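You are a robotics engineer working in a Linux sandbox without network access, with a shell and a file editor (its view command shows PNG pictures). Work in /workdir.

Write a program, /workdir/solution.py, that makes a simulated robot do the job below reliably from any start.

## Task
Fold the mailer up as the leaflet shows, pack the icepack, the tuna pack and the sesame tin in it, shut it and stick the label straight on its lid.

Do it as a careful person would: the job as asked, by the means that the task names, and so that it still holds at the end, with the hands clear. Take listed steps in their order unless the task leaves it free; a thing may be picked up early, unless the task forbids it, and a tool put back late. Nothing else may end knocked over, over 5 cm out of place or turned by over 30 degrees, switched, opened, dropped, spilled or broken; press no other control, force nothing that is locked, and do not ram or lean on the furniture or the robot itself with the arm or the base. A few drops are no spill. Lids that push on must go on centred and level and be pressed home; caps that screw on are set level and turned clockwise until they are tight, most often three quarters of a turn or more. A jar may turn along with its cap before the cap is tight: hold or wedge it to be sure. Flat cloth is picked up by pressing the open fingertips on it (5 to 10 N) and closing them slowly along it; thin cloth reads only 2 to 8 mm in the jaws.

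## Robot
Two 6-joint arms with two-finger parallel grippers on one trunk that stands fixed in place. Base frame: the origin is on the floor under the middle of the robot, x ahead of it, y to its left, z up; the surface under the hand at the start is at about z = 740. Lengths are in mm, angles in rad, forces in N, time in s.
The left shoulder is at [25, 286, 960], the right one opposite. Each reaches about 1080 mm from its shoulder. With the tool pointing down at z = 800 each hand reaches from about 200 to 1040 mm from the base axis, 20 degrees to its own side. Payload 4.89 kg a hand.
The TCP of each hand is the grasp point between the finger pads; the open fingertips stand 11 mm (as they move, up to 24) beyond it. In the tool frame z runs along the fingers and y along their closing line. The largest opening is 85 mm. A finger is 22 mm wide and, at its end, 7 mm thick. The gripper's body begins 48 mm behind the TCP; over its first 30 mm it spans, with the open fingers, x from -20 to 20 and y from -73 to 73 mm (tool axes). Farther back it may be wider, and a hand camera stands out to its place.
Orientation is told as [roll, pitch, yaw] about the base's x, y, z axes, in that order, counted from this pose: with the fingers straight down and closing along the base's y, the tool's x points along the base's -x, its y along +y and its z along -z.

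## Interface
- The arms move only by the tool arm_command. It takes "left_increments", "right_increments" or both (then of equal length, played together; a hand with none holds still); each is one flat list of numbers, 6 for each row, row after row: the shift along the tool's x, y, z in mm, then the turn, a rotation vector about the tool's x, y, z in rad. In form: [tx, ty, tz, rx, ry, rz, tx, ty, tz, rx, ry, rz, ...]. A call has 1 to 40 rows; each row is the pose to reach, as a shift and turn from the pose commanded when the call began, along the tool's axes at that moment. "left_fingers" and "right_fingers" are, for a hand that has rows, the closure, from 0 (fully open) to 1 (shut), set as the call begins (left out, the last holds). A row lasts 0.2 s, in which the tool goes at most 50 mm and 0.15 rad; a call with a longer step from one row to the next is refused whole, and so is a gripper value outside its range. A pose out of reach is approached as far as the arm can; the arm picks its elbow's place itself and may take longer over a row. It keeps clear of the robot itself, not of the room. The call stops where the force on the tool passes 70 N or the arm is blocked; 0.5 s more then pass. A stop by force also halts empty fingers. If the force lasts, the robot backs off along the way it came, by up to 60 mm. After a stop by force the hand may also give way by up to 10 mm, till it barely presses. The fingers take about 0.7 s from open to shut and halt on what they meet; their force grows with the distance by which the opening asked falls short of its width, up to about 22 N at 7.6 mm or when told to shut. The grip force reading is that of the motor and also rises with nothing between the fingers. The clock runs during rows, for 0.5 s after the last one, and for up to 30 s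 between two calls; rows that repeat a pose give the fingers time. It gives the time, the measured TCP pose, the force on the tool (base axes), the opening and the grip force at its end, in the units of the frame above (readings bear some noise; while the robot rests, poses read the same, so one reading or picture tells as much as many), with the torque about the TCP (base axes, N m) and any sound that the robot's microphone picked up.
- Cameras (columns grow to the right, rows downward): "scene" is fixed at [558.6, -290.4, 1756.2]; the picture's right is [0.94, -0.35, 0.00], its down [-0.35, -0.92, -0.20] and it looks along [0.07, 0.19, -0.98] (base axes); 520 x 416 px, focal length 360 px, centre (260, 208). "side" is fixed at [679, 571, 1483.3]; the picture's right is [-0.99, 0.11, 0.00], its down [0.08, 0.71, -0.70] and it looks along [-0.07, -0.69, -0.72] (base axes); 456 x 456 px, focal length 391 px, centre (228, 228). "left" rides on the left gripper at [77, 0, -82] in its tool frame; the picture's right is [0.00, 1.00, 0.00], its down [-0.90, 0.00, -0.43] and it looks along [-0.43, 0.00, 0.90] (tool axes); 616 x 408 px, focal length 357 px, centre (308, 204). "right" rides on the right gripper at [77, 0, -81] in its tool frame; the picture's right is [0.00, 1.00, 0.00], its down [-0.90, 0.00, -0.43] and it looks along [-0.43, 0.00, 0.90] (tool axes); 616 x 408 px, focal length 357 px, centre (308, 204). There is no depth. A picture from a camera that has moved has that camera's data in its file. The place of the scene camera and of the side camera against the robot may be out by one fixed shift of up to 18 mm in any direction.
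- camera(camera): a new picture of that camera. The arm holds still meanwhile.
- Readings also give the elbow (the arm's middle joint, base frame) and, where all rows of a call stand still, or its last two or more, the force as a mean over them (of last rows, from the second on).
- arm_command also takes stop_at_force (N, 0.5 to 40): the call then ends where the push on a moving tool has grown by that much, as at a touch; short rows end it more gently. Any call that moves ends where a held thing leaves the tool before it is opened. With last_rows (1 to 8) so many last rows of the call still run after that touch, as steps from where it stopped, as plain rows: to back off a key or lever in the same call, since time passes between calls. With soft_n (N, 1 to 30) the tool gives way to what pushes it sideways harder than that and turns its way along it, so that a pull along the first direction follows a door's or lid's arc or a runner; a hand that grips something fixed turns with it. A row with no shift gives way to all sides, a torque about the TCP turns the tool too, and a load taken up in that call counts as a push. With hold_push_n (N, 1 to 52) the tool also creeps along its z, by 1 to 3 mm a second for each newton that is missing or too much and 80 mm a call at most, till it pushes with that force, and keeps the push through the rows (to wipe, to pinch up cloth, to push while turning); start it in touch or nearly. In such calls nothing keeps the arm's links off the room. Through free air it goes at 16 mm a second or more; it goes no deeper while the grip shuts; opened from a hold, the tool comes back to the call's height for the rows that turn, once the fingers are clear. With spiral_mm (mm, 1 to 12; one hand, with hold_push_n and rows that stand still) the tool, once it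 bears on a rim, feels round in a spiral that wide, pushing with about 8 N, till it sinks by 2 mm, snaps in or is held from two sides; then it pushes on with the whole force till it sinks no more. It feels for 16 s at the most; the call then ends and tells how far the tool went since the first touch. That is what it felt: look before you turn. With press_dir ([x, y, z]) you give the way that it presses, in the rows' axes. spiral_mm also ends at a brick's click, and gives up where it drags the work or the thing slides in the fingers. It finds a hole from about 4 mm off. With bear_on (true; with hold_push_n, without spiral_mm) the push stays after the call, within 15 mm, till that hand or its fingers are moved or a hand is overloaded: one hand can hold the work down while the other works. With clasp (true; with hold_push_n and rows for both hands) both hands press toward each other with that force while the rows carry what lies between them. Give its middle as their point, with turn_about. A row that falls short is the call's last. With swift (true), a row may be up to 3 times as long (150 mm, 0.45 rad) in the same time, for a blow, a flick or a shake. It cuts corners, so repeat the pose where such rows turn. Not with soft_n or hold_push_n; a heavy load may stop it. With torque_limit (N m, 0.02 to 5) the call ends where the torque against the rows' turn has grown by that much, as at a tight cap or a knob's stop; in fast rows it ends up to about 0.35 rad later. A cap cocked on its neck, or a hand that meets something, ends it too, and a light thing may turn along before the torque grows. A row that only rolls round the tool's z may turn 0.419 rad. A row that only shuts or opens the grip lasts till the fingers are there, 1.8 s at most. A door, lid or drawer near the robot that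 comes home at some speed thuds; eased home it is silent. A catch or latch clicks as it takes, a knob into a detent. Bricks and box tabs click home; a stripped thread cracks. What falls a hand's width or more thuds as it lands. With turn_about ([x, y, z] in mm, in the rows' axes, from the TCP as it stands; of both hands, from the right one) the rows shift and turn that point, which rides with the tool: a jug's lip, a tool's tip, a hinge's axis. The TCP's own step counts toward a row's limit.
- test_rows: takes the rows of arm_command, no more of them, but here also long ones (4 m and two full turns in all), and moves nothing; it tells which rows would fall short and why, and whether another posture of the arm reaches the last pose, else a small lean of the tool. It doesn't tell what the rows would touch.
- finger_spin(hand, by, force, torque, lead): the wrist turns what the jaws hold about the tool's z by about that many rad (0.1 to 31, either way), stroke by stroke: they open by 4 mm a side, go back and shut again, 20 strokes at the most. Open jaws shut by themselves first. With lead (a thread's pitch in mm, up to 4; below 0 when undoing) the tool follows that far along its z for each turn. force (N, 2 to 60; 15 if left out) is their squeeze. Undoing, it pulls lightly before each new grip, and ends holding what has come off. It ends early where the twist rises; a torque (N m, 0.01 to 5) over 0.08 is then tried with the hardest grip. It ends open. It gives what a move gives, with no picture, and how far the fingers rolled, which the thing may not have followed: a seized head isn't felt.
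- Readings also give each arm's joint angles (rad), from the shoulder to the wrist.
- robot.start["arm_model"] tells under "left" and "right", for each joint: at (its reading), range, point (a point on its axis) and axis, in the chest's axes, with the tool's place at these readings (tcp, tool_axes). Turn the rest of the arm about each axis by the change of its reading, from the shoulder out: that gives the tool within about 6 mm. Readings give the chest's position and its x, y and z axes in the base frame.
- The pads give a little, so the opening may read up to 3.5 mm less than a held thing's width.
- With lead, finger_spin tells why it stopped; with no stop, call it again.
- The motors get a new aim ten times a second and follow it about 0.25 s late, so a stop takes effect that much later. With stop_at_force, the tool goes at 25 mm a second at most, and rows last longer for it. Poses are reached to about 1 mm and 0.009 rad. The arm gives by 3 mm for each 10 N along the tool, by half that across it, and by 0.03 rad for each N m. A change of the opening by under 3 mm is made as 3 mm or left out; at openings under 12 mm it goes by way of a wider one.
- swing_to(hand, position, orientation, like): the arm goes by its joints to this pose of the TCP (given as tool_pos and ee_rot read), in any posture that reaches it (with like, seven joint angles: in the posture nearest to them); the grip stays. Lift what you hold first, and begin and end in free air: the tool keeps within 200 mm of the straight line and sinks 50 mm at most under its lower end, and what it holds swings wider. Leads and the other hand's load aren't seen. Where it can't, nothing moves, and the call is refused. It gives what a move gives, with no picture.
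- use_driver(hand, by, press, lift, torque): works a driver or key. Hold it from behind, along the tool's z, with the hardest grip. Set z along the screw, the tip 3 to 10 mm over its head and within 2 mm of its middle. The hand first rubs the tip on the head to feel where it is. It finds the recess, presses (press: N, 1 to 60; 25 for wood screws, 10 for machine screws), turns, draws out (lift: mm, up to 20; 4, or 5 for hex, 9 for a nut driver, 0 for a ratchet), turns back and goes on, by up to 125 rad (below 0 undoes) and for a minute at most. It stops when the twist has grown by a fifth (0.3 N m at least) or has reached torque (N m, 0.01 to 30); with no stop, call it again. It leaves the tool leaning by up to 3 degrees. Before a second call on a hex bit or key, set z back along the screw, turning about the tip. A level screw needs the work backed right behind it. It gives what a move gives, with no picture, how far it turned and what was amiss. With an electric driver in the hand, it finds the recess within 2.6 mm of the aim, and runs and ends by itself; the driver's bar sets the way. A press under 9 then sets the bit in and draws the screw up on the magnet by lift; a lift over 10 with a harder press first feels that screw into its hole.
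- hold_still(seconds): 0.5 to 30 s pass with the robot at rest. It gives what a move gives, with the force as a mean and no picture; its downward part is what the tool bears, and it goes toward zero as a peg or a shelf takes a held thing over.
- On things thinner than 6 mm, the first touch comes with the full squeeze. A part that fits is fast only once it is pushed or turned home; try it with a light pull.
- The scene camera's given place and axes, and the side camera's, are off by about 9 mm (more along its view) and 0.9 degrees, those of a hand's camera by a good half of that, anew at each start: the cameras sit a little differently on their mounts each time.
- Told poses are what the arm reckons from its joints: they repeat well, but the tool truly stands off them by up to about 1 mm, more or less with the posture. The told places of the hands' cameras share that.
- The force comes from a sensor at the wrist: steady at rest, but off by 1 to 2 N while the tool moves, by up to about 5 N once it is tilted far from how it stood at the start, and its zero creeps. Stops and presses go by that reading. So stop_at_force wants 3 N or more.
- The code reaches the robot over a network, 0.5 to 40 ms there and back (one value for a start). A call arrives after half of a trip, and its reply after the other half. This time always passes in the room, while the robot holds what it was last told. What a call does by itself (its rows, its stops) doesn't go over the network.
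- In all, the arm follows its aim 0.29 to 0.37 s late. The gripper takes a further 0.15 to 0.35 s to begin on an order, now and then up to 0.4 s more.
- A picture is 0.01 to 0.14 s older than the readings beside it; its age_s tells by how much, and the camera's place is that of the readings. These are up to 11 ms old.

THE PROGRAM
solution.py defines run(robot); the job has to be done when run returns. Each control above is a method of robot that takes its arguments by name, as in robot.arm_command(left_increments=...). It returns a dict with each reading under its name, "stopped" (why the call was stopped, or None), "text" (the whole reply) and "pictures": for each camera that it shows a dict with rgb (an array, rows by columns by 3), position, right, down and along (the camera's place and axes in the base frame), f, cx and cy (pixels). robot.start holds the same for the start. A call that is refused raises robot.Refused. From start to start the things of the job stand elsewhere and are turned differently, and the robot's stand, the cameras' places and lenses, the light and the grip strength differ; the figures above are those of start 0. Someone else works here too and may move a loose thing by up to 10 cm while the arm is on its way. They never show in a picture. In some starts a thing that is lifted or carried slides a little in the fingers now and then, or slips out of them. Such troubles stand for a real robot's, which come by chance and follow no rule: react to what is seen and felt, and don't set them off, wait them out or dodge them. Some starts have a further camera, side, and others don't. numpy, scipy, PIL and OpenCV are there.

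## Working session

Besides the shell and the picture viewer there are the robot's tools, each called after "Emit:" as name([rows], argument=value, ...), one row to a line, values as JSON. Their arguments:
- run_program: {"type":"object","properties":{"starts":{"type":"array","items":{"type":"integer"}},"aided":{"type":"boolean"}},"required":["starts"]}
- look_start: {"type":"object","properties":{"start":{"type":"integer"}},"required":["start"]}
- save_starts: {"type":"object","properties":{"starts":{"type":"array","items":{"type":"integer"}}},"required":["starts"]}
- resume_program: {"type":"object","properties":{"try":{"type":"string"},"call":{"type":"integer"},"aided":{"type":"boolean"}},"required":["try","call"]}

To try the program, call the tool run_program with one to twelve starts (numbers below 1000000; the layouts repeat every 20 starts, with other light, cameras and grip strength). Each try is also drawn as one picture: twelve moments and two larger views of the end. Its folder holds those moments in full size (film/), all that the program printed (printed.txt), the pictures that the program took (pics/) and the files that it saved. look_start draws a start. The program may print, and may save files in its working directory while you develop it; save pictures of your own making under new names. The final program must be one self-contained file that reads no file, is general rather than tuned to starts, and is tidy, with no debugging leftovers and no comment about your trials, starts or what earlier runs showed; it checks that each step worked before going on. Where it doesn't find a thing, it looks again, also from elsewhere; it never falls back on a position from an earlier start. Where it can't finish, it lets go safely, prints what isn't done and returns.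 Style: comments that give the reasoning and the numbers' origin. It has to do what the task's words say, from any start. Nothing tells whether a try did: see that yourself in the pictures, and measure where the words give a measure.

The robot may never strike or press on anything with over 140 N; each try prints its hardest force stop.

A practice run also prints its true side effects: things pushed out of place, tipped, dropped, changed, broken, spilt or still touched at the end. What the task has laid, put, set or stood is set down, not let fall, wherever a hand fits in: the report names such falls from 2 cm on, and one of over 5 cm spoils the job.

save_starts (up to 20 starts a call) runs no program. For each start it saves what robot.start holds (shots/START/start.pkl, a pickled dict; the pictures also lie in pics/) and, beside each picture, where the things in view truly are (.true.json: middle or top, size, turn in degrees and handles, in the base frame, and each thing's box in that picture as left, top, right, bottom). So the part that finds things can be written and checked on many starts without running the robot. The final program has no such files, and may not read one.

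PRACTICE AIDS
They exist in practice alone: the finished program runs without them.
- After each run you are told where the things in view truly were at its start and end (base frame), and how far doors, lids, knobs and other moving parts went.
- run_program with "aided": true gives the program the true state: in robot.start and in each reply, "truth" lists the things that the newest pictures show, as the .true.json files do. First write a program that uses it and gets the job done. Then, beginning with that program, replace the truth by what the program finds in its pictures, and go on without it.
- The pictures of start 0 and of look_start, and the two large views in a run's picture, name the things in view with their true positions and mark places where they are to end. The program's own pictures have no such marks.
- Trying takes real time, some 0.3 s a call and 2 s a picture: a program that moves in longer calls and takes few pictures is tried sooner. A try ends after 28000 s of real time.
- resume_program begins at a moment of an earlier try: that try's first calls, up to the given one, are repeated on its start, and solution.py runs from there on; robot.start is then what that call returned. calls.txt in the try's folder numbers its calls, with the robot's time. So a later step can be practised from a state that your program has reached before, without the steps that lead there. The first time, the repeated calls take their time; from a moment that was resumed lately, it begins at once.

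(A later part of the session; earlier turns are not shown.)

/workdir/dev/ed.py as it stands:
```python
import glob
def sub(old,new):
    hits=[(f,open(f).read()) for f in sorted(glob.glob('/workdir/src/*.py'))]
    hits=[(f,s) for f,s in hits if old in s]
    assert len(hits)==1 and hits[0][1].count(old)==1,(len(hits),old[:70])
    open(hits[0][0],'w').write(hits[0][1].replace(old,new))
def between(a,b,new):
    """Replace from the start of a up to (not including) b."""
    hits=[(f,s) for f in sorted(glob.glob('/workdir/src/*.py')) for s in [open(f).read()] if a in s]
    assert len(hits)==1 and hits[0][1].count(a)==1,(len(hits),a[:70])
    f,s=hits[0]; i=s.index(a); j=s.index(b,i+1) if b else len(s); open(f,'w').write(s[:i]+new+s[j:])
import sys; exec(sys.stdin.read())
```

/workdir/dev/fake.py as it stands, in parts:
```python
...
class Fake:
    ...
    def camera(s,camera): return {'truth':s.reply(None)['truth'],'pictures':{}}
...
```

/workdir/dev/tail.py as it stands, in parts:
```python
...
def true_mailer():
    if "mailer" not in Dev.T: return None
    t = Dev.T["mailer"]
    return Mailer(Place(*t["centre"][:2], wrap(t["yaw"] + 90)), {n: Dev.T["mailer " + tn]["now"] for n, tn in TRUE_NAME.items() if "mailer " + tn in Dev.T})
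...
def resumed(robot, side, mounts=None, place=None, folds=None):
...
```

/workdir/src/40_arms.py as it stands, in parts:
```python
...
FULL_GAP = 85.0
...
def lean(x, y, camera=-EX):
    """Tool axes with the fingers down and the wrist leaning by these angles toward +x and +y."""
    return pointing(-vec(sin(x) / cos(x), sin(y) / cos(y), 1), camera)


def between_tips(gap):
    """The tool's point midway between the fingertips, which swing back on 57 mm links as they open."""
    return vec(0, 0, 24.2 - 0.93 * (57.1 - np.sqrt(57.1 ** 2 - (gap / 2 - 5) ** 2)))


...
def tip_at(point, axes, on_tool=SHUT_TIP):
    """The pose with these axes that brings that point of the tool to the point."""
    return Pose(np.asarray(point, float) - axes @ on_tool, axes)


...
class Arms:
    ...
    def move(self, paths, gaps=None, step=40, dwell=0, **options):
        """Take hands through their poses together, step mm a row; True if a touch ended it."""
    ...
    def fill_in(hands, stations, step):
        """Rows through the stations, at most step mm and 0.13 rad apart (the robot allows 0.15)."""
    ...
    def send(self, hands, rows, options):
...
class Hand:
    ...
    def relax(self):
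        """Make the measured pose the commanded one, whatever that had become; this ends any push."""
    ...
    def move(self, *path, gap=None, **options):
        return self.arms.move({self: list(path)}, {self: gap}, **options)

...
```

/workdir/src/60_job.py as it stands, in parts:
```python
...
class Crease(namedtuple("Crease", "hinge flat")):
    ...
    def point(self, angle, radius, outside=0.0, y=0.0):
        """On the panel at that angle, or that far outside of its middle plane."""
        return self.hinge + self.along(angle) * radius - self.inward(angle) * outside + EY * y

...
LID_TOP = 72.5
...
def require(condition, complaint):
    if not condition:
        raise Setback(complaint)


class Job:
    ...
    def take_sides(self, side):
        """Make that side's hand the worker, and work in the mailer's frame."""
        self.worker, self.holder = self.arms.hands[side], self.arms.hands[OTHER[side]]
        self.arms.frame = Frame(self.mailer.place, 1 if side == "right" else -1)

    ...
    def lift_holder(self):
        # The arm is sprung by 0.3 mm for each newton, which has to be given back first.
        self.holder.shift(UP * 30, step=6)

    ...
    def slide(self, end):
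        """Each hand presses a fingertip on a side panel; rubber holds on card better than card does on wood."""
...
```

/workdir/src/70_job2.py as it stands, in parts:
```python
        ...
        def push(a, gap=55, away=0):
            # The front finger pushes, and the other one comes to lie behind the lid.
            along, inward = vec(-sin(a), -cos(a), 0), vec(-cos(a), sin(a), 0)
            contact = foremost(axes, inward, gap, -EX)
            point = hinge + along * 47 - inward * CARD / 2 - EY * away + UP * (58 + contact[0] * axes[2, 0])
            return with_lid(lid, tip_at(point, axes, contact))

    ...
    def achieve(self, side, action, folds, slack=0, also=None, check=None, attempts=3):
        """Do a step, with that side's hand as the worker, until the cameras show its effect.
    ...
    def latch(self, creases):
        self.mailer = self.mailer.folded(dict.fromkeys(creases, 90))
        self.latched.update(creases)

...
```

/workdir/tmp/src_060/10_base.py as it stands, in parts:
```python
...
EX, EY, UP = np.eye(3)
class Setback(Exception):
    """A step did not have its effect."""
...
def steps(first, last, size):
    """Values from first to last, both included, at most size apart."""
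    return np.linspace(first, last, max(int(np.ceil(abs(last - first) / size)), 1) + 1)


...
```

```bash
cd /workdir && cat > tmp/x.py <<'EOF'

def DEV_RUN(robot):
    j = resumed(robot, "right"); h = j.holder
    print("true", np.array(j.mailer.place), j.mailer.folds)
    def truth():
        robot.camera("scene"); return true_mailer()
    for name, (ln, gap, cx, x, F) in dict(B=(15, 64, -4, -5, 38), C=(15, 85, -4, 0, 38), D=(25, 85, -4.5, 0, 38), E=(15, 44, -4, -5, 38), A=(25, 64, -4.5, -5, 38)).items():
        for dy in (0, 2, 4):
            t = truth(); j.mailer = j.mailer._replace(place=t.place); j.take_sides("right")
            axes, tips = lean(0, ln, EY), between_tips(gap) + EX * cx
            poses = [tip_at((x, y + dy, z), axes, tips) for y, z in ((110, 124), (90, 82), (90, 73.5))]
            h.move(poses[0], gap=gap); h.move(poses[1], dwell=1); h.move(poses[2], step=4)
            h.push(F, -UP, dwell=8, bear_on=True)
            a = f"{h.point(tips)} F{h.force} g{h.gap}"
            j.worker.move(j.worker.aim, dwell=25)
            b = f"{h.point(tips)} F{h.force} g{h.gap}"
            t2 = truth()
            print("RES", name, dy, a, "->", b, "mailer", np.subtract(t2.place, t.place), t2.folds.get("left top"))
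            j.lift_holder(); h.move(poses[0]); h.relax()
EOF
dev/build dev tmp/x.py; grep -h "shut_lid:" runs/060_start212/log.txt | cut -c1-150; cat dev/fake.py | sed -n 1,80p
```

```text
loads
   458 shut_lid:1539 t904 |r [117 -30 121] F[-1 1 -1] g0.0
   459 shut_lid:1541 t909 |r [-9 -29 102] F[0 1 2] g0.0
   460 shut_lid:1542 t911 |r [58 -29 156] F[-1 1 0] g0.0
   461 shut_lid:1543 t914 |r [-32 0 183] F[0 1 0] g85.2
   462 shut_lid:1544 t916 |r [-47 0 129] F[0 1 0] g85.2
   463 shut_lid:1546 t918 |r [-37 0 129] F[-1 1 0] g72.4
   464 shut_lid:1546 t919 |r [-29 0 126] F[-1 1 1] g62.4
   465 shut_lid:1549 t921 |r [-24 0 117] F[-2 0 0] g56.8
   466 shut_lid:1549 t923 |r [-17 0 113] F[-2 1 1] g49.2
   467 shut_lid:1549 t924 |r [-11 1 112] F[-3 1 1] g41.6
   468 shut_lid:1550 t926 |r [-22 0 92] F[-3 0 2] g42.8
   469 shut_lid:1553 t928 |r [-35 1 95] F[2 1 2] g61.2
   470 shut_lid:1553 t929 |r [-51 1 93] F[3 2 1] g85.2
   471 shut_lid:1554 t932 |r [-61 1 62] F[0 1 2] g85.2
   472 shut_lid:1557 t933 |r [-61 1 60] F[-1 1 2] g85.2
   473 shut_lid:1557 t934 |r [-61 1 59] F[1 1 2] g85.2
   474 shut_lid:1557 t935 |r [-61 1 58] F[0 1 6] g85.6
   475 shut_lid:1558 t938 |r [-62 1 115] F[0 1 -1] g85.2
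"""Offline stand-in: fixed base, kinematic grippers, plastic creases. Reports which gripper part touches what."""
import numpy as np, mujoco, pickle, cv2, sys
from scipy.spatial.transform import Rotation as Rot
sys.path.insert(0,'/workdir/dev'); from kin import Arm
R0=np.diag([-1.,1,-1])
def mir(p): return [(x,-y) for x,y in p]
ear=lambda s:[(s*55,86.5),(s*119.5,86.5),(s*119.5,110),(s*104.5,134),(s*55,134)]
wing=[(125,80),(131,97),(141,116),(154,131),(167,139),(194,139),(215,80)]
PAN=[('base',None,None,None,[(-50,-87),(50,-87),(50,87),(-50,87)],0),
('FW','base',(-51.5,0),(0,1,0),[(-122,-86),(-53,-86),(-53,86),(-122,86)],174),
('BW','base',(51.5,0),(0,-1,0),[(53,-86),(120,-86),(120,86),(53,86)],174),
('LID','BW',(121.5,0),(0,-1,0),[(123,-78),(220,-78),(220,78),(123,78)],157),
('TUCK','LID',(221.5,0),(0,-1,0),[(223,-73),(265,-73),(279,-67),(285,-53),(285,53),(279,67),(265,73),(223,73)],146)]
for s,c in((1,'L'),(-1,'R')):
    f=(lambda p:p) if s>0 else mir
    PAN+=[(c+'fe','FW',(0,s*85),(s,0,0),f(ear(-1)),65),(c+'be','BW',(0,s*85),(s,0,0),f(ear(1)),65),
    (c+'out','base',(0,s*88.5),(s,0,0),f([(-53,90),(53,90),(53,156.5),(-53,156.5)]),106),
    (c+'top',c+'out',(0,s*158),(s,0,0),f([(-50,159.5),(50,159.5),(50,163.5),(-50,163.5)]),100),
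    (c+'in',c+'top',(0,s*165),(s,0,0),f([(-49.5,166.5),(49.5,166.5),(47,232),(-47,232)]),100),
    (c+'wing','LID',(0,s*79),(s,0,0),f(wing),91)]
def hand_boxes(gap):
    """(name, centre, half sizes, rotation) in tool axes."""
    o=[('body',(0,0,-97),(20,37,27),0),('small',(-44,0,-102),(13,15,19),0),('cam',(82,0,-101),(18,15,16),0),('stalk',(50,0,-112),(16,8,5),0)]
    yj=gap/2+7.7; phi=np.arctan2(37,44)-np.arcsin((yj-13.2)/57.5); zj=-77.5+np.sqrt(57.5**2-(yj-13.2)**2); zt=zj+44.5
    for s in(1,-1):
        def bar(n,a,b,hx,hw):
            a=np.array(a);b=np.array(b);m=(a+b)/2;d=b-a
            o.append((n,(0,s*m[0],m[1]),(hx,hw,np.hypot(*d)/2+hw*0.6),-s*np.arctan2(d[0],d[1])))
        o.append(('pad',(0,s*(gap/2+3.25),zt-18.75),(11,3.25,18.75),0)); o.append(('backing',(0,s*(gap/2+9.7),zt-25),(7.5,3.3,18.5),0))
        bar('follower',(yj,zj),(yj+18,zj-6.5),13.5,6); bar('link',(13.2,-77.5),(yj,zj),19.5,6)
        d=(30.6+31.5*np.cos(phi)+3.76*np.sin(phi),-83.5+31.5*np.sin(phi)-3.76*np.cos(phi))
        bar('coupler',d,(yj+18,zj-6.5),13.5,6.5); bar('driver',(30.6,-83.5),d,13.5,8)
    return o
def where():
    f=sys._getframe()
    while f and not type(f.f_locals.get('self')).__name__.endswith('Job'): f=f.f_back
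    return f'{f.f_code.co_name}:{f.f_lineno}' if f else ''
class Fake:
    fake=True
    class Refused(Exception): pass
    def __init__(s,k=3,c=(530,-29),yaw=0.,extra=''):
        st=pickle.load(open(f'/workdir/shots/{k}/start.pkl','rb')); s.arm={h:Arm(st,h) for h in('left','right')}; s.q={h:s.arm[h].q0.copy() for h in s.arm}
        s.c=np.array([*c,740.]); s.M=Rot.from_euler('z',yaw).as_matrix()
        mesh=''.join(f'<mesh name="{n}" vertex="'+' '.join(f'{x/1e3} {y/1e3} {z}' for x,y in p for z in(0,.003))+'"/>' for n,_,_,_,p,_ in PAN)
        def body(n):
            _,_,h,a,_,L=[p for p in PAN if p[0]==n][0]
            j=f'<joint name="{n}" pos="{h[0]/1e3} {h[1]/1e3} .0015" axis="{a[0]} {a[1]} {a[2]}" damping="{L*2e-5}" armature="2e-5" stiffness="{L*.004}" range="-150 {100 if n[1:] in("top","in") else 185}"/>' if h else ''
            return f'<body name="{n}">{j}<geom name="{n}" type="mesh" mesh="{n}" density="150" contype="1" conaffinity="1" friction=".4"/>'+''.join(body(p[0]) for p in PAN if p[1]==n)+'</body>'
        hands=''
        for h,ct in(('left',2),('right',4)):
            for i,(n,_,hs,_) in enumerate(hand_boxes(0)):
                hands+=f'<body mocap="true" pos="0 0 2"><geom name="{h[0]}.{n}.{i}" type="box" size="{hs[0]/1e3} {hs[1]/1e3} {hs[2]/1e3}" contype="1" conaffinity="0" friction=".4"/></body>'
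            hands+=f'<body mocap="true" pos="0 0 2"><geom name="{h[0]}.cyl" type="cylinder" size=".0385 .07" contype="1" conaffinity="0"/></body>'
        ex=''.join(f'<exclude body1="{a}" body2="{b}"/>' for a,b in [('base',p[0]) for p in PAN if p[1]=='base']+[(c+'out',c+'in') for c in 'LR'])
        s.m=mujoco.MjModel.from_xml_string(f'<mujoco><option timestep=".002" integrator="implicitfast"/><default><geom solref=".005 1"/></default><asset>{mesh}</asset><worldbody><geom name="table" type="plane" size="1 1 1" pos="0 0 -.0002" contype="1" conaffinity="0"/>{hands}{body("base")}{extra}</worldbody><contact>{ex}</contact></mujoco>')
        s.d=mujoco.MjData(s.m); s.J=[s.m.joint(i).name for i in range(s.m.njnt)]; s.L=np.array([[p[5] for p in PAN if p[0]==n][0] for n in s.J])
        s.peak=np.zeros(s.m.njnt); s.lock={}
        s.pose={h:(np.array(st[h+'_tool_pos']),Rot.from_euler('xyz',st[h+'_ee_rot']).as_matrix()@R0) for h in s.arm}; s.gap={h:85. for h in s.arm}
        s.t=0; s.n=0; s.place(); s.st=st; s.start=s.reply(None); s.start['arm_model']=st['arm_model']; s.start['chest position']=st['chest position']; s.shots=[]; s.quiet=False
    def put(s,**a):
        for n,v in a.items():
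            i=s.J.index(n); s.d.qpos[i]=s.m.qpos_spring[i]=np.radians(v); s.peak[i]=abs(np.radians(v/0.62+16))
    def latch(s,*names):
        for n in names: s.put(**{n:90}); s.lock[n]=1
    def place(s):
        k=0
        for h in('left','right'):
            p,R=s.pose[h]; p=s.M.T@(p-s.c); R=s.M.T@R
            for n,c,hs,a in hand_boxes(s.gap[h])+[('cyl',(0,0,-170),0,0)]:
                s.d.mocap_pos[k]=(p+R@np.array(c,float))/1e3; ca,sa=np.cos(a),np.sin(a)
                mujoco.mju_mat2Quat(s.d.mocap_quat[k],(R@np.array([[1,0,0],[0,ca,-sa],[0,sa,ca]])).ravel()); k+=1
    def step(s):
        mujoco.mj_step(s.m,s.d,4); q=s.d.qpos; s.peak=np.maximum(s.peak,abs(q)); y=np.radians(16); sb=np.maximum(y,y+0.38*(s.peak-y))
        s.m.jnt_stiffness[:]=s.L*.0013/sb; s.m.qpos_spring[:]=np.clip(s.m.qpos_spring,q-sb,q+sb)
        for n in s.lock: i=s.J.index(n); s.m.jnt_stiffness[i]=20; s.m.qpos_spring[i]=np.pi/2
        f=np.zeros(6)
        for i,c in enumerate(s.d.contact):
            a,b=s.m.geom(c.geom1).name,s.m.geom(c.geom2).name
            if '.' in b: a,b=b,a
            if '.' in a: k=a[:a.rindex('.')] if a.count('.')>1 else a; s.hit[k+'>'+b]=max(s.hit.get(k+'>'+b,0),-c.dist*1e3)
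```

Emit:
resume_program(try="064_start411", call=385, aided=true)

```text
start 411: the program ran to its end; ended at 993 s after 161 calls; force stops 0; side effects: none; picture: runs/066_start411/film.png
truly, at the start (base frame, mm): mailer middle [678.0, -55.0, 741.0], turned -98.0 degrees; icepack middle [794.0, 272.0, 752.0], turned 162.0 degrees; mailer inside top [682.0, -55.0, 743.0], turned -98.0 degrees; tuna pack middle [844.0, 430.0, 752.0], turned 162.0 degrees; sesame tin middle [819.0, 351.0, 752.0], turned 162.0 degrees; label middle [747.0, -400.0, 815.0], turned -73.0 degrees; mailer right front ear middle [578.0, -149.0, 741.0], turned to -0.0 degrees (shut 90.0, open 0.0); mailer right outer wall middle [660.0, -177.0, 741.0], turned to -0.0 degrees (shut 90.0, open 0.0); mailer right wall top middle [654.0, -215.0, 741.0], turned to -0.0 degrees (shut 90.0, open 0.0); mailer front wall middle [593.0, -42.0, 741.0], turned to 0.0 degrees (shut 90.0, open 0.0); mailer right inner wall middle [649.0, -252.0, 741.0], turned to -0.0 degrees (shut 90.0, open 0.0); mailer right back ear middle [746.0, -174.0, 741.0], turned to 0.0 degrees (shut 90.0, open 0.0); mailer left front ear middle [610.0, 64.0, 741.0], turned to -0.0 degrees (shut 90.0, open 0.0); mailer back wall middle [764.0, -68.0, 741.0], turned to -0.0 degrees (shut 90.0, open 0.0); goods tray middle [819.0, 351.0, 744.0], turned 162.0 degrees; mailer left outer wall middle [696.0, 67.0, 741.0], turned to -0.0 degrees (shut 90.0, open 0.0)
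truly, at the end (base frame, mm): mailer middle [572.0, -45.0, 741.0], turned -91.0 degrees; icepack middle [572.0, -39.0, 751.0], turned 90.0 degrees; mailer inside top [576.0, -45.0, 743.0], turned -91.0 degrees; tuna pack middle [571.0, -44.0, 767.0], turned 91.0 degrees; sesame tin middle [574.0, -44.0, 783.0], turned 162.0 degrees; label middle [747.0, -400.0, 815.0], turned -73.0 degrees; mailer left wall top middle [573.0, 40.0, 812.0], turned to 90.4 degrees (shut 90.0, open 0.0); mailer left lid wing middle [630.0, 30.0, 867.0], turned to 91.5 degrees (shut 90.0, open 0.0); mailer left outer wall middle [573.0, 43.0, 777.0], turned to 89.6 degrees (shut 90.0, open 0.0); mailer left inner wall middle [573.0, 36.0, 777.0], turned to 89.0 degrees (shut 90.0, open 0.0); mailer left front ear middle [545.0, 40.0, 775.0], turned to 89.5 degrees (shut 90.0, open 0.0); mailer left back ear middle [602.0, 39.0, 775.0], turned to 89.5 degrees (shut 90.0, open 0.0); mailer lid middle [651.0, -47.0, 853.0], turned to -33.7 degrees (shut 90.0, open 0.0); mailer tuck flap middle [663.0, -47.0, 922.0], turned to 62.2 degrees (shut 90.0, open 0.0); mailer front wall middle [520.0, -44.0, 776.0], turned to 90.1 degrees (shut 90.0, open 0.0); mailer back wall middle [623.0, -46.0, 777.0], turned to 90.0 degrees (shut 90.0, open 0.0)
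truly, parts that move: mailer right front ear turns from 90 (shut) to 0 (open) degrees: -0 at the start, -27.8 to 159.3 on the way, 89.5 at the end; mailer right outer wall turns from 90 (shut) to 0 (open) degrees: -0 at the start, -0.1 to 90.3 on the way, 89.6 at the end; mailer right wall top turns from 90 (shut) to 0 (open) degrees: -0 at the start, -0 to 98.2 on the way, 88.4 at the end; mailer front wall turns from 90 (shut) to 0 (open) degrees: 0 at the start, 0 to 149.2 on the way, 90.1 at the end; mailer right inner wall turns from 90 (shut) to 0 (open) degrees: -0 at the start, -0 to 107.9 on the way, 91 at the end; mailer right back ear turns from 90 (shut) to 0 (open) degrees: 0 at the start, -47.6 to 159 on the way, 89.5 at the end; mailer left front ear turns from 90 (shut) to 0 (open) degrees: -0 at the start, -27.8 to 157.7 on the way, 89.5 at the end; mailer back wall turns from 90 (shut) to 0 (open) degrees: -0 at the start, -0 to 154.1 on the way, 90 at the end
   161 relax left None
```

```bash
cd /workdir; grep -E "RES|true|SETB|Error|Trace" runs/066_start411/log.txt | cut -c1-260; grep -c heldleft runs/066_start411/log.txt
```

```text
true [570. -38.  -1.] {'tuck': 62.2, 'left front ear': 89.5, 'left outer': 89.7, 'left top': 80.4, 'left inner': 99.0, 'left wing': 91.6, 'right front ear': 89.5, 'right outer': 89.6, 'right top': 88.4, 'right wing': 91.0}
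RES B 0 [-4.4 88.5 69. ] F[-3.4  0.3 29.3] g73.5 -> [-4.2 88.7 68.9] F[-4.3 -1.5 37.3] g73.5 mailer [0. 0. 0.] 89.8
RES B 2 [-4.  90.4 66.6] F[-3.3  0.4 28.8] g77.1 -> [-3.5 90.6 60.6] F[-4.5 -1.  35.4] g87.9 mailer [0. 0. 0.] 90.3
RES B 4 [-3.8 92.7 67.8] F[-3.4  0.7 28.8] g74.1 -> [-3.8 92.4 58.1] F[-4.7  0.2 35.3] g87.9 mailer [0. 0. 0.] 90.9
RES C 0 [ 1.3 89.3 71.5] F[-4.9  1.  30.8] g86.1 -> [ 1.4 89.4 71.5] F[-5.3  0.9 38.6] g86.1 mailer [0. 0. 0.] 90.6
RES C 2 [ 0.9 91.2 71.2] F[-4.3  1.2 30.2] g86.1 -> [ 1.1 91.2 71.2] F[-5.   1.3 36.4] g86.1 mailer [1. 0. 0.] 90.6
RES C 4 [ 1.6 93.7 69.3] F[-3.6  1.8 29.2] g86.1 -> [ 1.6 93.7 69.2] F[-3.3  2.6 35.8] g86.1 mailer [0. 0. 0.] 90.6
RES D 0 [ 0.8 89.3 71.4] F[-5.5  2.1 30.4] g86.1 -> [ 0.9 89.3 71.3] F[-6.4  2.1 37.6] g86.1 mailer [0. 0. 0.] 90.6
RES D 2 [ 0.9 91.5 70.2] F[-5.4  1.4 29.7] g86.1 -> [ 1.1 91.5 70.1] F[-6.   1.4 37.8] g86.1 mailer [0. 0. 0.] 90.6
RES D 4 [ 0.9 93.7 68.5] F[-5.1  2.6 29. ] g86.1 -> [ 1.  93.7 68.5] F[-4.8  3.2 37.5] g86.1 mailer [0. 0. 0.] 90.6
RES E 0 [-4. 89. 71.] F[-4.2  1.3 30.3] g50.1 -> [-4. 89. 71.] F[-4.9  1.4 36.9] g50.1 mailer [0. 0. 0.] 90.6
RES E 2 [-3.4 90.9 70.3] F[-3.9  1.6 30.3] g50.4 -> [-3.3 90.9 70.4] F[-4.1  1.6 36.8] g50.1 mailer [ 0. -1.  0.] 90.6
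RES E 4 [-4.6 92.4 70.1] F[-4.5  1.2 30. ] g50.4 -> [-4.5 92.4 70.1] F[-5.6  1.3 38.3] g50.4 mailer [0. 0. 0.] 90.6
RES A 0 [-4.5 88.4 69.7] F[-3.7  0.3 29.6] g72.3 -> [-4.5 88.4 69.7] F[-4.4  0.2 36.9] g72.3 mailer [1. 1. 0.] 90.6
RES A 2 [-3.9 91.1 68.4] F[-3.4  0.4 31.3] g71.7 -> [-3.8 91.1 68.4] F[-3.9  0.1 39.2] g71.7 mailer [0. 0. 0.] 90.6
RES A 4 [-3.8 93.2 66.4] F[-3.5  1.  28. ] g72.9 -> [-4.6 93.7 35.9] F[0.3 1.1 0.9] g63.9 mailer [ 0. -2.  0.] 90.4
9
```

```bash
cd /workdir && python3 dev/ed.py <<'EOF'
sub('''        """The holder presses on the outer half of its side wall's top, which the lid leaves free."""
        axes, tips = lean(0, 25, EY), between_tips(64) - EX * 4.5
        poses = [tip_at((-5, y, z), axes, tips) for y, z in ((110, 124), (90, 82), (90, 73.5))]
        self.holder.move(poses[0], gap=64)
''','''        """The holder presses on the outer half of its side wall's top, which the lid leaves free."""
        # Wide open, the fingers rest on their stop; half open, the load would splay them and make them slide.
        axes, tips = lean(0, 25, EY), between_tips(FULL_GAP) - EX * 4.5
        poses = [tip_at((0, y, z), axes, tips) for y, z in ((110, 124), (90, 82), (90, 73.5))]
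        self.holder.move(poses[0], gap=FULL_GAP)
''')
sub('''        self.holder.push(38, -UP, dwell=8, bear_on=True)
''','''        self.holder.bear_down(38)
''')
sub('''        self.holder.push(force, -UP, dwell=8, bear_on=True)
''','''        self.holder.bear_down(force)
''')
sub('''        # Pushed to 70 degrees the lid stays at about 35, where the fingers can come down astride it.
        worker.move(*map(from_behind, steps(start, 70, 7)), step=15, dwell=1)
''','''        # Pushed to 70 degrees the lid stays at about 35, where the fingers can come down astride it.
        # The push is toward the table's edge, so the hold is checked after every 35 mm of it.
        angles = steps(start, 70, 7)
        for first in range(0, len(angles), 4):
            worker.move(*map(from_behind, angles[first:first + 4]), step=15, dwell=1)
''')
sub('''        self.clicked = False

    def move(''','''        self.clicked, self.bearer = False, None

    def move(''')
sub('''        rows = self.fill_in(hands, stations + stations[-1:] * dwell, step)
''','''        rows = self.fill_in(hands, stations + stations[-1:] * dwell, step)
        if self.bearer in hands:
            self.bearer = None
''')
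sub('''            stopped = self.send(hands, rows[:40], options)
''','''            stopped = self.send(hands, rows[:40], options)
            if self.bearer and np.linalg.norm(self.bearer.force) < 10:
                self.bearer = None
                raise Setback("the holding hand has slipped off")
''')
sub('''    def view(self):
''','''    def bear_down(self, force):
        """Hold the work down with 30 N or more; until this hand moves again, each call checks that it still does."""
        self.push(force, -UP, dwell=8, bear_on=True)
        self.arms.bearer = self

    def view(self):
''')
EOF
cat > tmp/x.py <<'EOF'

def DEV_RUN(robot):
    j = resumed(robot, "right"); h = j.holder
    for c in ("left", "right"): robot.camera(c)
    j.mailer = true_mailer()
    j.latch(["front", "back"] + [f"{s} {p}" for s in ("left", "right") for p in ("front ear", "back ear", "outer", "top", "inner")])
    good = j.hold_side_wall; n = [0]
    def bad_first():
        n[0] += 1
        if n[0] > 1: return good()
        axes, tips = lean(0, 25, EY), between_tips(64) - EX * 4.5
        poses = [tip_at((-5, y + 4, z), axes, tips) for y, z in ((110, 124), (90, 82), (90, 73.5))]
        h.move(poses[0], gap=64); h.move(poses[1], dwell=1); h.move(poses[2], step=4); h.bear_down(38)
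    j.hold_side_wall = bad_first
    j.achieve("right", j.shut_lid, {"lid": 91, "tuck": 88}, 16, check=j.is_shut)
EOF
dev/build dev tmp/x.py
```

```text
loads
```

Emit:
resume_program(try="064_start411", call=385, aided=true)

```text
start 411: the program ran to its end; ended at 833 s after 55 calls; force stops 0; side effects: none; picture: runs/067_start411/film.png
truly, at the start (base frame, mm): mailer middle [678.0, -55.0, 741.0], turned -98.0 degrees; icepack middle [794.0, 272.0, 752.0], turned 162.0 degrees; mailer inside top [682.0, -55.0, 743.0], turned -98.0 degrees; tuna pack middle [844.0, 430.0, 752.0], turned 162.0 degrees; sesame tin middle [819.0, 351.0, 752.0], turned 162.0 degrees; label middle [747.0, -400.0, 815.0], turned -73.0 degrees; mailer right front ear middle [578.0, -149.0, 741.0], turned to -0.0 degrees (shut 90.0, open 0.0); mailer right outer wall middle [660.0, -177.0, 741.0], turned to -0.0 degrees (shut 90.0, open 0.0); mailer right wall top middle [654.0, -215.0, 741.0], turned to -0.0 degrees (shut 90.0, open 0.0); mailer front wall middle [593.0, -42.0, 741.0], turned to 0.0 degrees (shut 90.0, open 0.0); mailer right inner wall middle [649.0, -252.0, 741.0], turned to -0.0 degrees (shut 90.0, open 0.0); mailer right back ear middle [746.0, -174.0, 741.0], turned to 0.0 degrees (shut 90.0, open 0.0); mailer left front ear middle [610.0, 64.0, 741.0], turned to -0.0 degrees (shut 90.0, open 0.0); mailer back wall middle [764.0, -68.0, 741.0], turned to -0.0 degrees (shut 90.0, open 0.0); goods tray middle [819.0, 351.0, 744.0], turned 162.0 degrees; mailer left outer wall middle [696.0, 67.0, 741.0], turned to -0.0 degrees (shut 90.0, open 0.0)
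truly, at the end (base frame, mm): mailer middle [570.0, -43.0, 741.0], turned -90.0 degrees; icepack middle [570.0, -38.0, 751.0], turned 92.0 degrees; mailer inside top [574.0, -43.0, 743.0], turned -90.0 degrees; tuna pack middle [569.0, -42.0, 767.0], turned 92.0 degrees; sesame tin middle [572.0, -42.0, 783.0], turned 163.0 degrees; label middle [747.0, -400.0, 815.0], turned -73.0 degrees; mailer right lid wing middle [628.0, -120.0, 867.0], turned to 90.9 degrees (shut 90.0, open 0.0); mailer left lid wing middle [627.0, 33.0, 867.0], turned to 91.6 degrees (shut 90.0, open 0.0); mailer right wall top middle [571.0, -129.0, 812.0], turned to 88.4 degrees (shut 90.0, open 0.0); mailer tuck flap middle [661.0, -43.0, 922.0], turned to 62.2 degrees (shut 90.0, open 0.0); mailer left wall top middle [569.0, 42.0, 812.0], turned to 81.0 degrees (shut 90.0, open 0.0); mailer right outer wall middle [571.0, -132.0, 777.0], turned to 89.6 degrees (shut 90.0, open 0.0); mailer right inner wall middle [571.0, -125.0, 778.0], turned to 91.0 degrees (shut 90.0, open 0.0); mailer lid middle [649.0, -43.0, 853.0], turned to -33.7 degrees (shut 90.0, open 0.0); mailer left outer wall middle [569.0, 45.0, 777.0], turned to 89.7 degrees (shut 90.0, open 0.0); mailer left inner wall middle [569.0, 38.0, 778.0], turned to 98.3 degrees (shut 90.0, open 0.0)
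truly, parts that move: mailer right front ear turns from 90 (shut) to 0 (open) degrees: -0 at the start, -0 to -0 on the way, -0 at the end; mailer right outer wall turns from 90 (shut) to 0 (open) degrees: -0 at the start, -0 to 89.6 on the way, 89.6 at the end; mailer right wall top turns from 90 (shut) to 0 (open) degrees: -0 at the start, -0 to 88.4 on the way, 88.4 at the end; mailer front wall turns from 90 (shut) to 0 (open) degrees: 0 at the start, 0 to 90.1 on the way, 90.1 at the end; mailer right inner wall turns from 90 (shut) to 0 (open) degrees: -0 at the start, -0 to 91 on the way, 91 at the end; mailer right back ear turns from 90 (shut) to 0 (open) degrees: 0 at the start, 0 to 0 on the way, 0 at the end; mailer left front ear turns from 90 (shut) to 0 (open) degrees: -0 at the start, -0 to -0 on the way, -0 at the end; mailer back wall turns from 90 (shut) to 0 (open) degrees: -0 at the start, -0 to 90.1 on the way, 90.1 at the end
  !! SETBACK the holding hand has slipped off
  !! SETBACK the holding hand has slipped off
  !! SETBACK the holding hand has slipped off
  !! SETBACK the holding hand has slipped off
<run_path>.Setback: the holding hand has slipped off
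```

```bash
cd /workdir && cut -c1-220 runs/067_start411/log.txt
```

```text
== shut_lid right call 3 t 751.3
   4 relax left None
   5 shut_lid:1573 t755 |l [-5 116 116] F[0 1 0] g63.9 front=90 back=90 lid=-35 tuck=62 lo=90 lt=80 li=99 lw=92 rt=88 rw=91
   6 shut_lid:1573 t757 |l [-5 96 75] F[0 1 1] g63.9
   7 shut_lid:1573 t758 |l [-5 96 66] F[0 1 1] g63.9 ri=91
   8 shut_lid:1573 t760 |l [-5 96 43] F[-2 1 18] g63.9
   9 relax right None
   10 shut_lid:1575 t764 |r [116 -30 120] F[1 0 1] g0.0
  !! SETBACK the holding hand has slipped off
   11 relax right None
   12 back_off:1709 t767 |r [116 -30 120] F[1 0 1] g12.0
   13 back_off:1710 t769 |r [137 -72 163] F[0 0 0] g12.0
   14 back_off:1711 t770 |r [136 -73 251] F[1 0 1] g12.0
   15 relax left None
   16 back_off:1709 t773 |l [-5 95 28] F[0 1 1] g75.9
   17 back_off:1710 t774 |l [-4 117 98] F[0 1 0] g75.9
   18 back_off:1711 t776 |l [-5 117 250] F[1 1 0] g75.9
   19 stand_by:923 t779 |l [-56 151 280] F[1 1 0] g0.0 |r [-56 -151 280] F[1 0 0] g0.0 ro=90
  look@20 seen=True misfit=0.0028 0.7s [568.2 -35.1   0.2] err[-1.8  4.9  1.2] lt=90(81) li=90(99)
   22 hold_side_wall:1542 t783 |l [0 109 110] F[0 1 1] g85.2
  check_unmoved@23 support=118 moved 3.0 
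   24 hold_side_wall:1544 t784 |l [-1 89 69] F[0 1 1] g85.2
   25 hold_side_wall:1545 t786 |l [0 89 60] F[0 1 1] g85.2
   26 hold_side_wall:1546 t788 |l [0 89 23] F[-2 2 10] g85.2
   27 shut_lid:1575 t791 |r [117 -30 120] F[1 0 1] g0.0
  !! SETBACK the holding hand has slipped off
   28 relax right None
   29 back_off:1709 t794 |r [117 -30 120] F[1 0 1] g12.0
   30 back_off:1710 t796 |r [137 -72 163] F[0 0 1] g12.0
   31 back_off:1711 t797 |r [137 -73 250] F[0 0 1] g12.0
   32 relax left None
   33 back_off:1709 t799 |l [0 88 8] F[1 1 0] g85.2
   34 back_off:1710 t801 |l [0 110 78] F[1 1 0] g85.2
   35 back_off:1711 t802 |l [0 110 249] F[1 1 0] g85.2
   36 stand_by:923 t806 |l [-55 150 280] F[1 1 0] g0.0 |r [-56 -150 279] F[1 0 0] g0.0
  look@37 seen=True misfit=0.0021 0.7s [568.4 -36.9   0.9] err[-1.6  5.1  0.9] lt=90(81) li=90(99)
   39 hold_side_wall:1542 t810 |l [1 108 110] F[1 1 1] g84.9
  check_unmoved@40 support=112 moved 2.9 
   41 hold_side_wall:1544 t811 |l [0 88 68] F[0 1 0] g84.9
   42 hold_side_wall:1545 t812 |l [0 88 60] F[0 1 0] g84.9
   43 hold_side_wall:1546 t815 |l [0 88 27] F[-2 2 12] g84.9
   44 shut_lid:1575 t818 |r [116 -30 121] F[1 0 0] g0.0
  !! SETBACK the holding hand has slipped off
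   45 relax right None
   46 back_off:1709 t821 |r [116 -30 121] F[1 0 0] g12.0
   47 back_off:1710 t822 |r [136 -72 164] F[1 0 1] g12.0
   48 back_off:1711 t824 |r [136 -72 250] F[0 0 0] g12.0
   49 relax left None
   50 back_off:1709 t826 |l [0 89 13] F[0 1 0] g84.9
   51 back_off:1710 t828 |l [0 110 83] F[0 1 0] g84.9
   52 back_off:1711 t829 |l [0 110 250] F[0 1 1] g84.9
   53 stand_by:923 t833 |l [-56 151 280] F[1 1 0] g0.0 |r [-56 -151 279] F[1 0 1] g0.0
  look@54 seen=True misfit=0.0030 0.6s [568.6 -39.1   1.9] err[-1.4  3.9  1.9] lt=90(81) li=90(98)
  !! SETBACK the holding hand has slipped off
Traceback (most recent call last):
  File "solution.py", line 1882, in run
    try: (DEV_RUN or _run)(Spy(robot))
         ~~~~~~~~~~~~~~~~~^^^^^^^^^^^^
  File "solution.py", line 1916, in DEV_RUN
    j.achieve("right", j.shut_lid, {"lid": 91, "tuck": 88}, 16, check=j.is_shut)
    ~~~~~~~~~^^^^^^^^^^^^^^^^^^^^^^^^^^^^^^^^^^^^^^^^^^^^^^^^^^^^^^^^^^^^^^^^^^^
  File "solution.py", line 1868, in achieve
    print("==", getattr(action, "__name__", None) or action.args[0].name, side, "call", Dev.calls, "t", Dev.clock); _achieve(s, side, action, *a, **k)
                                                                                                                    ~~~~~~~~^^^^^^^^^^^^^^^^^^^^^^^^^^
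  File "solution.py", line 1732, in achieve
    raise Setback(trouble)
<run_path>.Setback: the holding hand has slipped off
```

```bash
cd /workdir && python3 dev/ed.py <<'EOF'
sub('''        self.holder.bear_down(38)
''','''        self.holder.bear_down(38)
        require(self.holder.point(tips)[2] > LID_TOP - 8, "the holding hand has missed the side wall")
''')
EOF
dev/build truth tmp/x.py
```

```text
loads
```

Emit:
resume_program(try="064_start411", call=385, aided=true)

```text
start 411: the program ran to its end; ended at 848 s after 62 calls; force stops 0; side effects: none; picture: runs/068_start411/film.png
truly, at the start (base frame, mm): mailer middle [678.0, -55.0, 741.0], turned -98.0 degrees; icepack middle [794.0, 272.0, 752.0], turned 162.0 degrees; mailer inside top [682.0, -55.0, 743.0], turned -98.0 degrees; tuna pack middle [844.0, 430.0, 752.0], turned 162.0 degrees; sesame tin middle [819.0, 351.0, 752.0], turned 162.0 degrees; label middle [747.0, -400.0, 815.0], turned -73.0 degrees; mailer right front ear middle [578.0, -149.0, 741.0], turned to -0.0 degrees (shut 90.0, open 0.0); mailer right outer wall middle [660.0, -177.0, 741.0], turned to -0.0 degrees (shut 90.0, open 0.0); mailer right wall top middle [654.0, -215.0, 741.0], turned to -0.0 degrees (shut 90.0, open 0.0); mailer front wall middle [593.0, -42.0, 741.0], turned to 0.0 degrees (shut 90.0, open 0.0); mailer right inner wall middle [649.0, -252.0, 741.0], turned to -0.0 degrees (shut 90.0, open 0.0); mailer right back ear middle [746.0, -174.0, 741.0], turned to 0.0 degrees (shut 90.0, open 0.0); mailer left front ear middle [610.0, 64.0, 741.0], turned to -0.0 degrees (shut 90.0, open 0.0); mailer back wall middle [764.0, -68.0, 741.0], turned to -0.0 degrees (shut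 90.0, open 0.0); goods tray middle [819.0, 351.0, 744.0], turned 162.0 degrees; mailer left outer wall middle [696.0, 67.0, 741.0], turned to -0.0 degrees (shut 90.0, open 0.0)
truly, at the end (base frame, mm): mailer middle [570.0, -40.0, 741.0], turned -91.0 degrees; mailer inside top [574.0, -40.0, 743.0], turned -91.0 degrees; tuna pack middle [569.0, -39.0, 767.0], turned 91.0 degrees; sesame tin middle [573.0, -39.0, 783.0], turned 162.0 degrees; label middle [747.0, -400.0, 815.0], turned -73.0 degrees; mailer right wall top middle [569.0, -126.0, 812.0], turned to 88.4 degrees (shut 90.0, open 0.0); mailer left wall top middle [572.0, 45.0, 812.0], turned to 82.4 degrees (shut 90.0, open 0.0); mailer right lid wing middle [571.0, -117.0, 784.0], turned to 90.9 degrees (shut 90.0, open 0.0); mailer left lid wing middle [574.0, 36.0, 784.0], turned to 91.6 degrees (shut 90.0, open 0.0); mailer right outer wall middle [568.0, -129.0, 777.0], turned to 89.6 degrees (shut 90.0, open 0.0); mailer left outer wall middle [572.0, 48.0, 777.0], turned to 89.6 degrees (shut 90.0, open 0.0); mailer left inner wall middle [572.0, 41.0, 778.0], turned to 96.9 degrees (shut 90.0, open 0.0); mailer right inner wall middle [569.0, -122.0, 778.0], turned to 91.0 degrees (shut 90.0, open 0.0); mailer lid middle [571.0, -40.0, 809.0], turned to 91.5 degrees (shut 90.0, open 0.0); mailer front wall middle [518.0, -39.0, 776.0], turned to 89.3 degrees (shut 90.0, open 0.0); mailer tuck flap middle [522.0, -39.0, 776.0], turned to 88.1 degrees (shut 90.0, open 0.0)
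truly, parts that move: mailer right front ear turns from 90 (shut) to 0 (open) degrees: -0 at the start, -0 to -0 on the way, -0 at the end; mailer right outer wall turns from 90 (shut) to 0 (open) degrees: -0 at the start, -0 to 89.6 on the way, 89.6 at the end; mailer right wall top turns from 90 (shut) to 0 (open) degrees: -0 at the start, -0 to 88.4 on the way, 88.4 at the end; mailer front wall turns from 90 (shut) to 0 (open) degrees: 0 at the start, 0 to 90.1 on the way, 89.3 at the end; mailer right inner wall turns from 90 (shut) to 0 (open) degrees: -0 at the start, -0 to 91 on the way, 91 at the end; mailer right back ear turns from 90 (shut) to 0 (open) degrees: 0 at the start, 0 to 0 on the way, 0 at the end; mailer left front ear turns from 90 (shut) to 0 (open) degrees: -0 at the start, -0 to -0 on the way, -0 at the end; mailer back wall turns from 90 (shut) to 0 (open) degrees: -0 at the start, -0 to 91.1 on the way, 91.1 at the end
  !! SETBACK the holding hand has slipped off
  !! SETBACK the mailer has been moved
  look@61 seen=True misfit=0.0066 0.2s [569.  -35.7  -0.5] err[-1.   4.3  0.5]
```

```bash
cd /workdir && cut -c1-200 $(ls -d runs/*start411 | tail -1)/log.txt
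```

```text
== shut_lid right call 3 t 751.3
   4 relax left None
   5 shut_lid:1574 t755 |l [-5 116 116] F[0 1 0] g63.9 front=90 back=90 lid=-35 tuck=62 lo=90 lt=80 li=99 lw=92 rt=88 rw=91
   6 shut_lid:1574 t757 |l [-5 96 75] F[0 1 1] g63.9
   7 shut_lid:1574 t758 |l [-5 96 66] F[0 1 1] g63.9 ri=91
   8 shut_lid:1574 t760 |l [-5 96 43] F[-2 1 18] g63.9
   9 relax right None
   10 shut_lid:1576 t764 |r [116 -30 120] F[1 0 1] g0.0
  !! SETBACK the holding hand has slipped off
   11 relax right None
   12 back_off:1710 t767 |r [116 -30 120] F[1 0 1] g12.0
   13 back_off:1711 t769 |r [136 -72 163] F[0 0 0] g12.0
   14 back_off:1712 t770 |r [136 -72 251] F[1 0 1] g12.0
   15 relax left None
   16 back_off:1710 t773 |l [-5 96 28] F[0 1 1] g75.9
   17 back_off:1711 t774 |l [-5 117 99] F[1 1 0] g75.9
   18 back_off:1712 t776 |l [-5 117 250] F[1 1 0] g75.9
   19 stand_by:923 t779 |l [-56 151 280] F[1 1 0] g0.0 |r [-56 -151 280] F[1 0 0] g0.0 ro=90
  look@20 seen=True misfit=0.0030 0.6s [568.3 -34.9   0.2] err[-1.7  5.1  1.2] lt=90(81) li=90(99)
   22 hold_side_wall:1542 t783 |l [0 109 111] F[0 2 1] g85.2
  check_unmoved@23 support=117 moved 7.4 
  !! SETBACK the mailer has been moved
   24 relax right None
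   25 relax left None
   26 back_off:1710 t786 |l [0 109 111] F[0 1 1] g85.2
   27 back_off:1711 t788 |l [0 130 181] F[1 1 0] g85.2
   28 back_off:1712 t789 |l [0 130 250] F[1 1 0] g85.2
   29 stand_by:923 t792 |l [-55 151 280] F[1 1 0] g0.0 |r [-56 -151 280] F[1 0 0] g0.0
  look@30 seen=True misfit=0.0035 0.6s [568.5 -35.1   0.2] err[-1.5  4.9  1.2] 
   32 hold_side_wall:1542 t796 |l [0 109 111] F[0 1 1] g85.2
  check_unmoved@33 support=121 moved 7.0 
   34 hold_side_wall:1544 t798 |l [0 89 69] F[0 1 1] g85.2
   35 hold_side_wall:1545 t799 |l [0 89 60] F[0 1 0] g85.2
   36 hold_side_wall:1546 t801 |l [2 89 57] F[-4 3 30] g86.1
   37 shut_lid:1576 t806 |r [117 -30 120] F[0 0 1] g0.0
   38 shut_lid:1581 t807 |r [83 -30 143] F[2 0 0] g0.0 lid=-14
   39 shut_lid:1581 t810 |r [46 -29 147] F[1 -1 2] g0.0 lid=12
   40 shut_lid:1581 t811 |r [13 -29 131] F[4 0 2] g0.0 lid=41
   41 shut_lid:1581 t813 |r [-9 -29 101] F[2 0 1] g0.0 lid=69
   42 shut_lid:1582 t815 |r [58 -29 155] F[1 0 1] g0.0 lid=34
   43 shut_lid:1583 t819 |r [-32 0 182] F[1 0 0] g85.2
   44 shut_lid:1584 t820 |r [-47 0 128] F[1 0 0] g85.2 lid=41
   45 shut_lid:1586 t822 |r [-37 0 128] F[1 0 0] g72.3
   46 shut_lid:1586 t823 |r [-29 1 126] F[1 0 0] g62.4
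   47 shut_lid:1589 t824 |r [-24 0 117] F[-1 -1 1] g56.7 lid=45 tuck=80
   48 shut_lid:1589 t826 |r [-17 0 113] F[-2 1 2] g49.2 tuck=100
   49 shut_lid:1589 t827 |r [-11 0 112] F[-3 1 2] g42.0 tuck=113
   50 shut_lid:1590 t830 |r [-22 0 92] F[-2 -1 4] g43.2 lid=61 tuck=109
   51 shut_lid:1593 t831 |r [-35 0 96] F[2 1 2] g61.2
   52 shut_lid:1593 t833 |r [-52 0 92] F[1 0 0] g85.2
   53 shut_lid:1594 t835 |r [-61 0 62] F[2 0 3] g85.2 lid=89 tuck=91
   54 shut_lid:1597 t836 |r [-62 0 60] F[2 0 2] g85.2
   55 shut_lid:1597 t838 |r [-61 0 59] F[1 0 4] g85.5 lid=92 tuck=88
   56 shut_lid:1597 t839 |r [-60 0 58] F[2 0 6] g86.1
   57 shut_lid:1598 t841 |r [-61 0 115] F[1 1 0] g85.2
   58 lift_holder:1049 t843 |l [0 88 71] F[0 1 0] g85.2 li=97
   59 relax left None
   60 stand_by:923 t848 |l [-56 151 280] F[0 2 0] g0.0 |r [-55 -150 280] F[1 -1 0] g0.0
  look@61 seen=True misfit=0.0066 0.2s [569.  -35.7  -0.5] err[-1.   4.3  0.5] 
```

```bash
cd /workdir && dev/build final && awk 'length>120' solution.py; cp solution.py tmp/final_069.py; grep -nEi "open\(|truth|pickle|hasattr|DEV|trial|earlier run|practice" solution.py; grep -n "print(" solution.py; python3 -m pyflakes solution.py 2>/dev/null; wc -l solution.py
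```

```text
loads
764:def footprint(mailer):
1035:        sweeps = [mirrored(sweep, self.arms.frame.mirror), footprint(self.mailer)]
1063:                way = self.room.way(start, end, footprint(self.mailer))
1091:        way = self.room.way(self.mailer.place, end, footprint(self.mailer))
1784:            print(f"Stopped: {trouble}. Not done: {', '.join(list(stages)[index:])}.")
1786:    print("The mailer is folded, packed, shut and labelled.")
1786 solution.py
```

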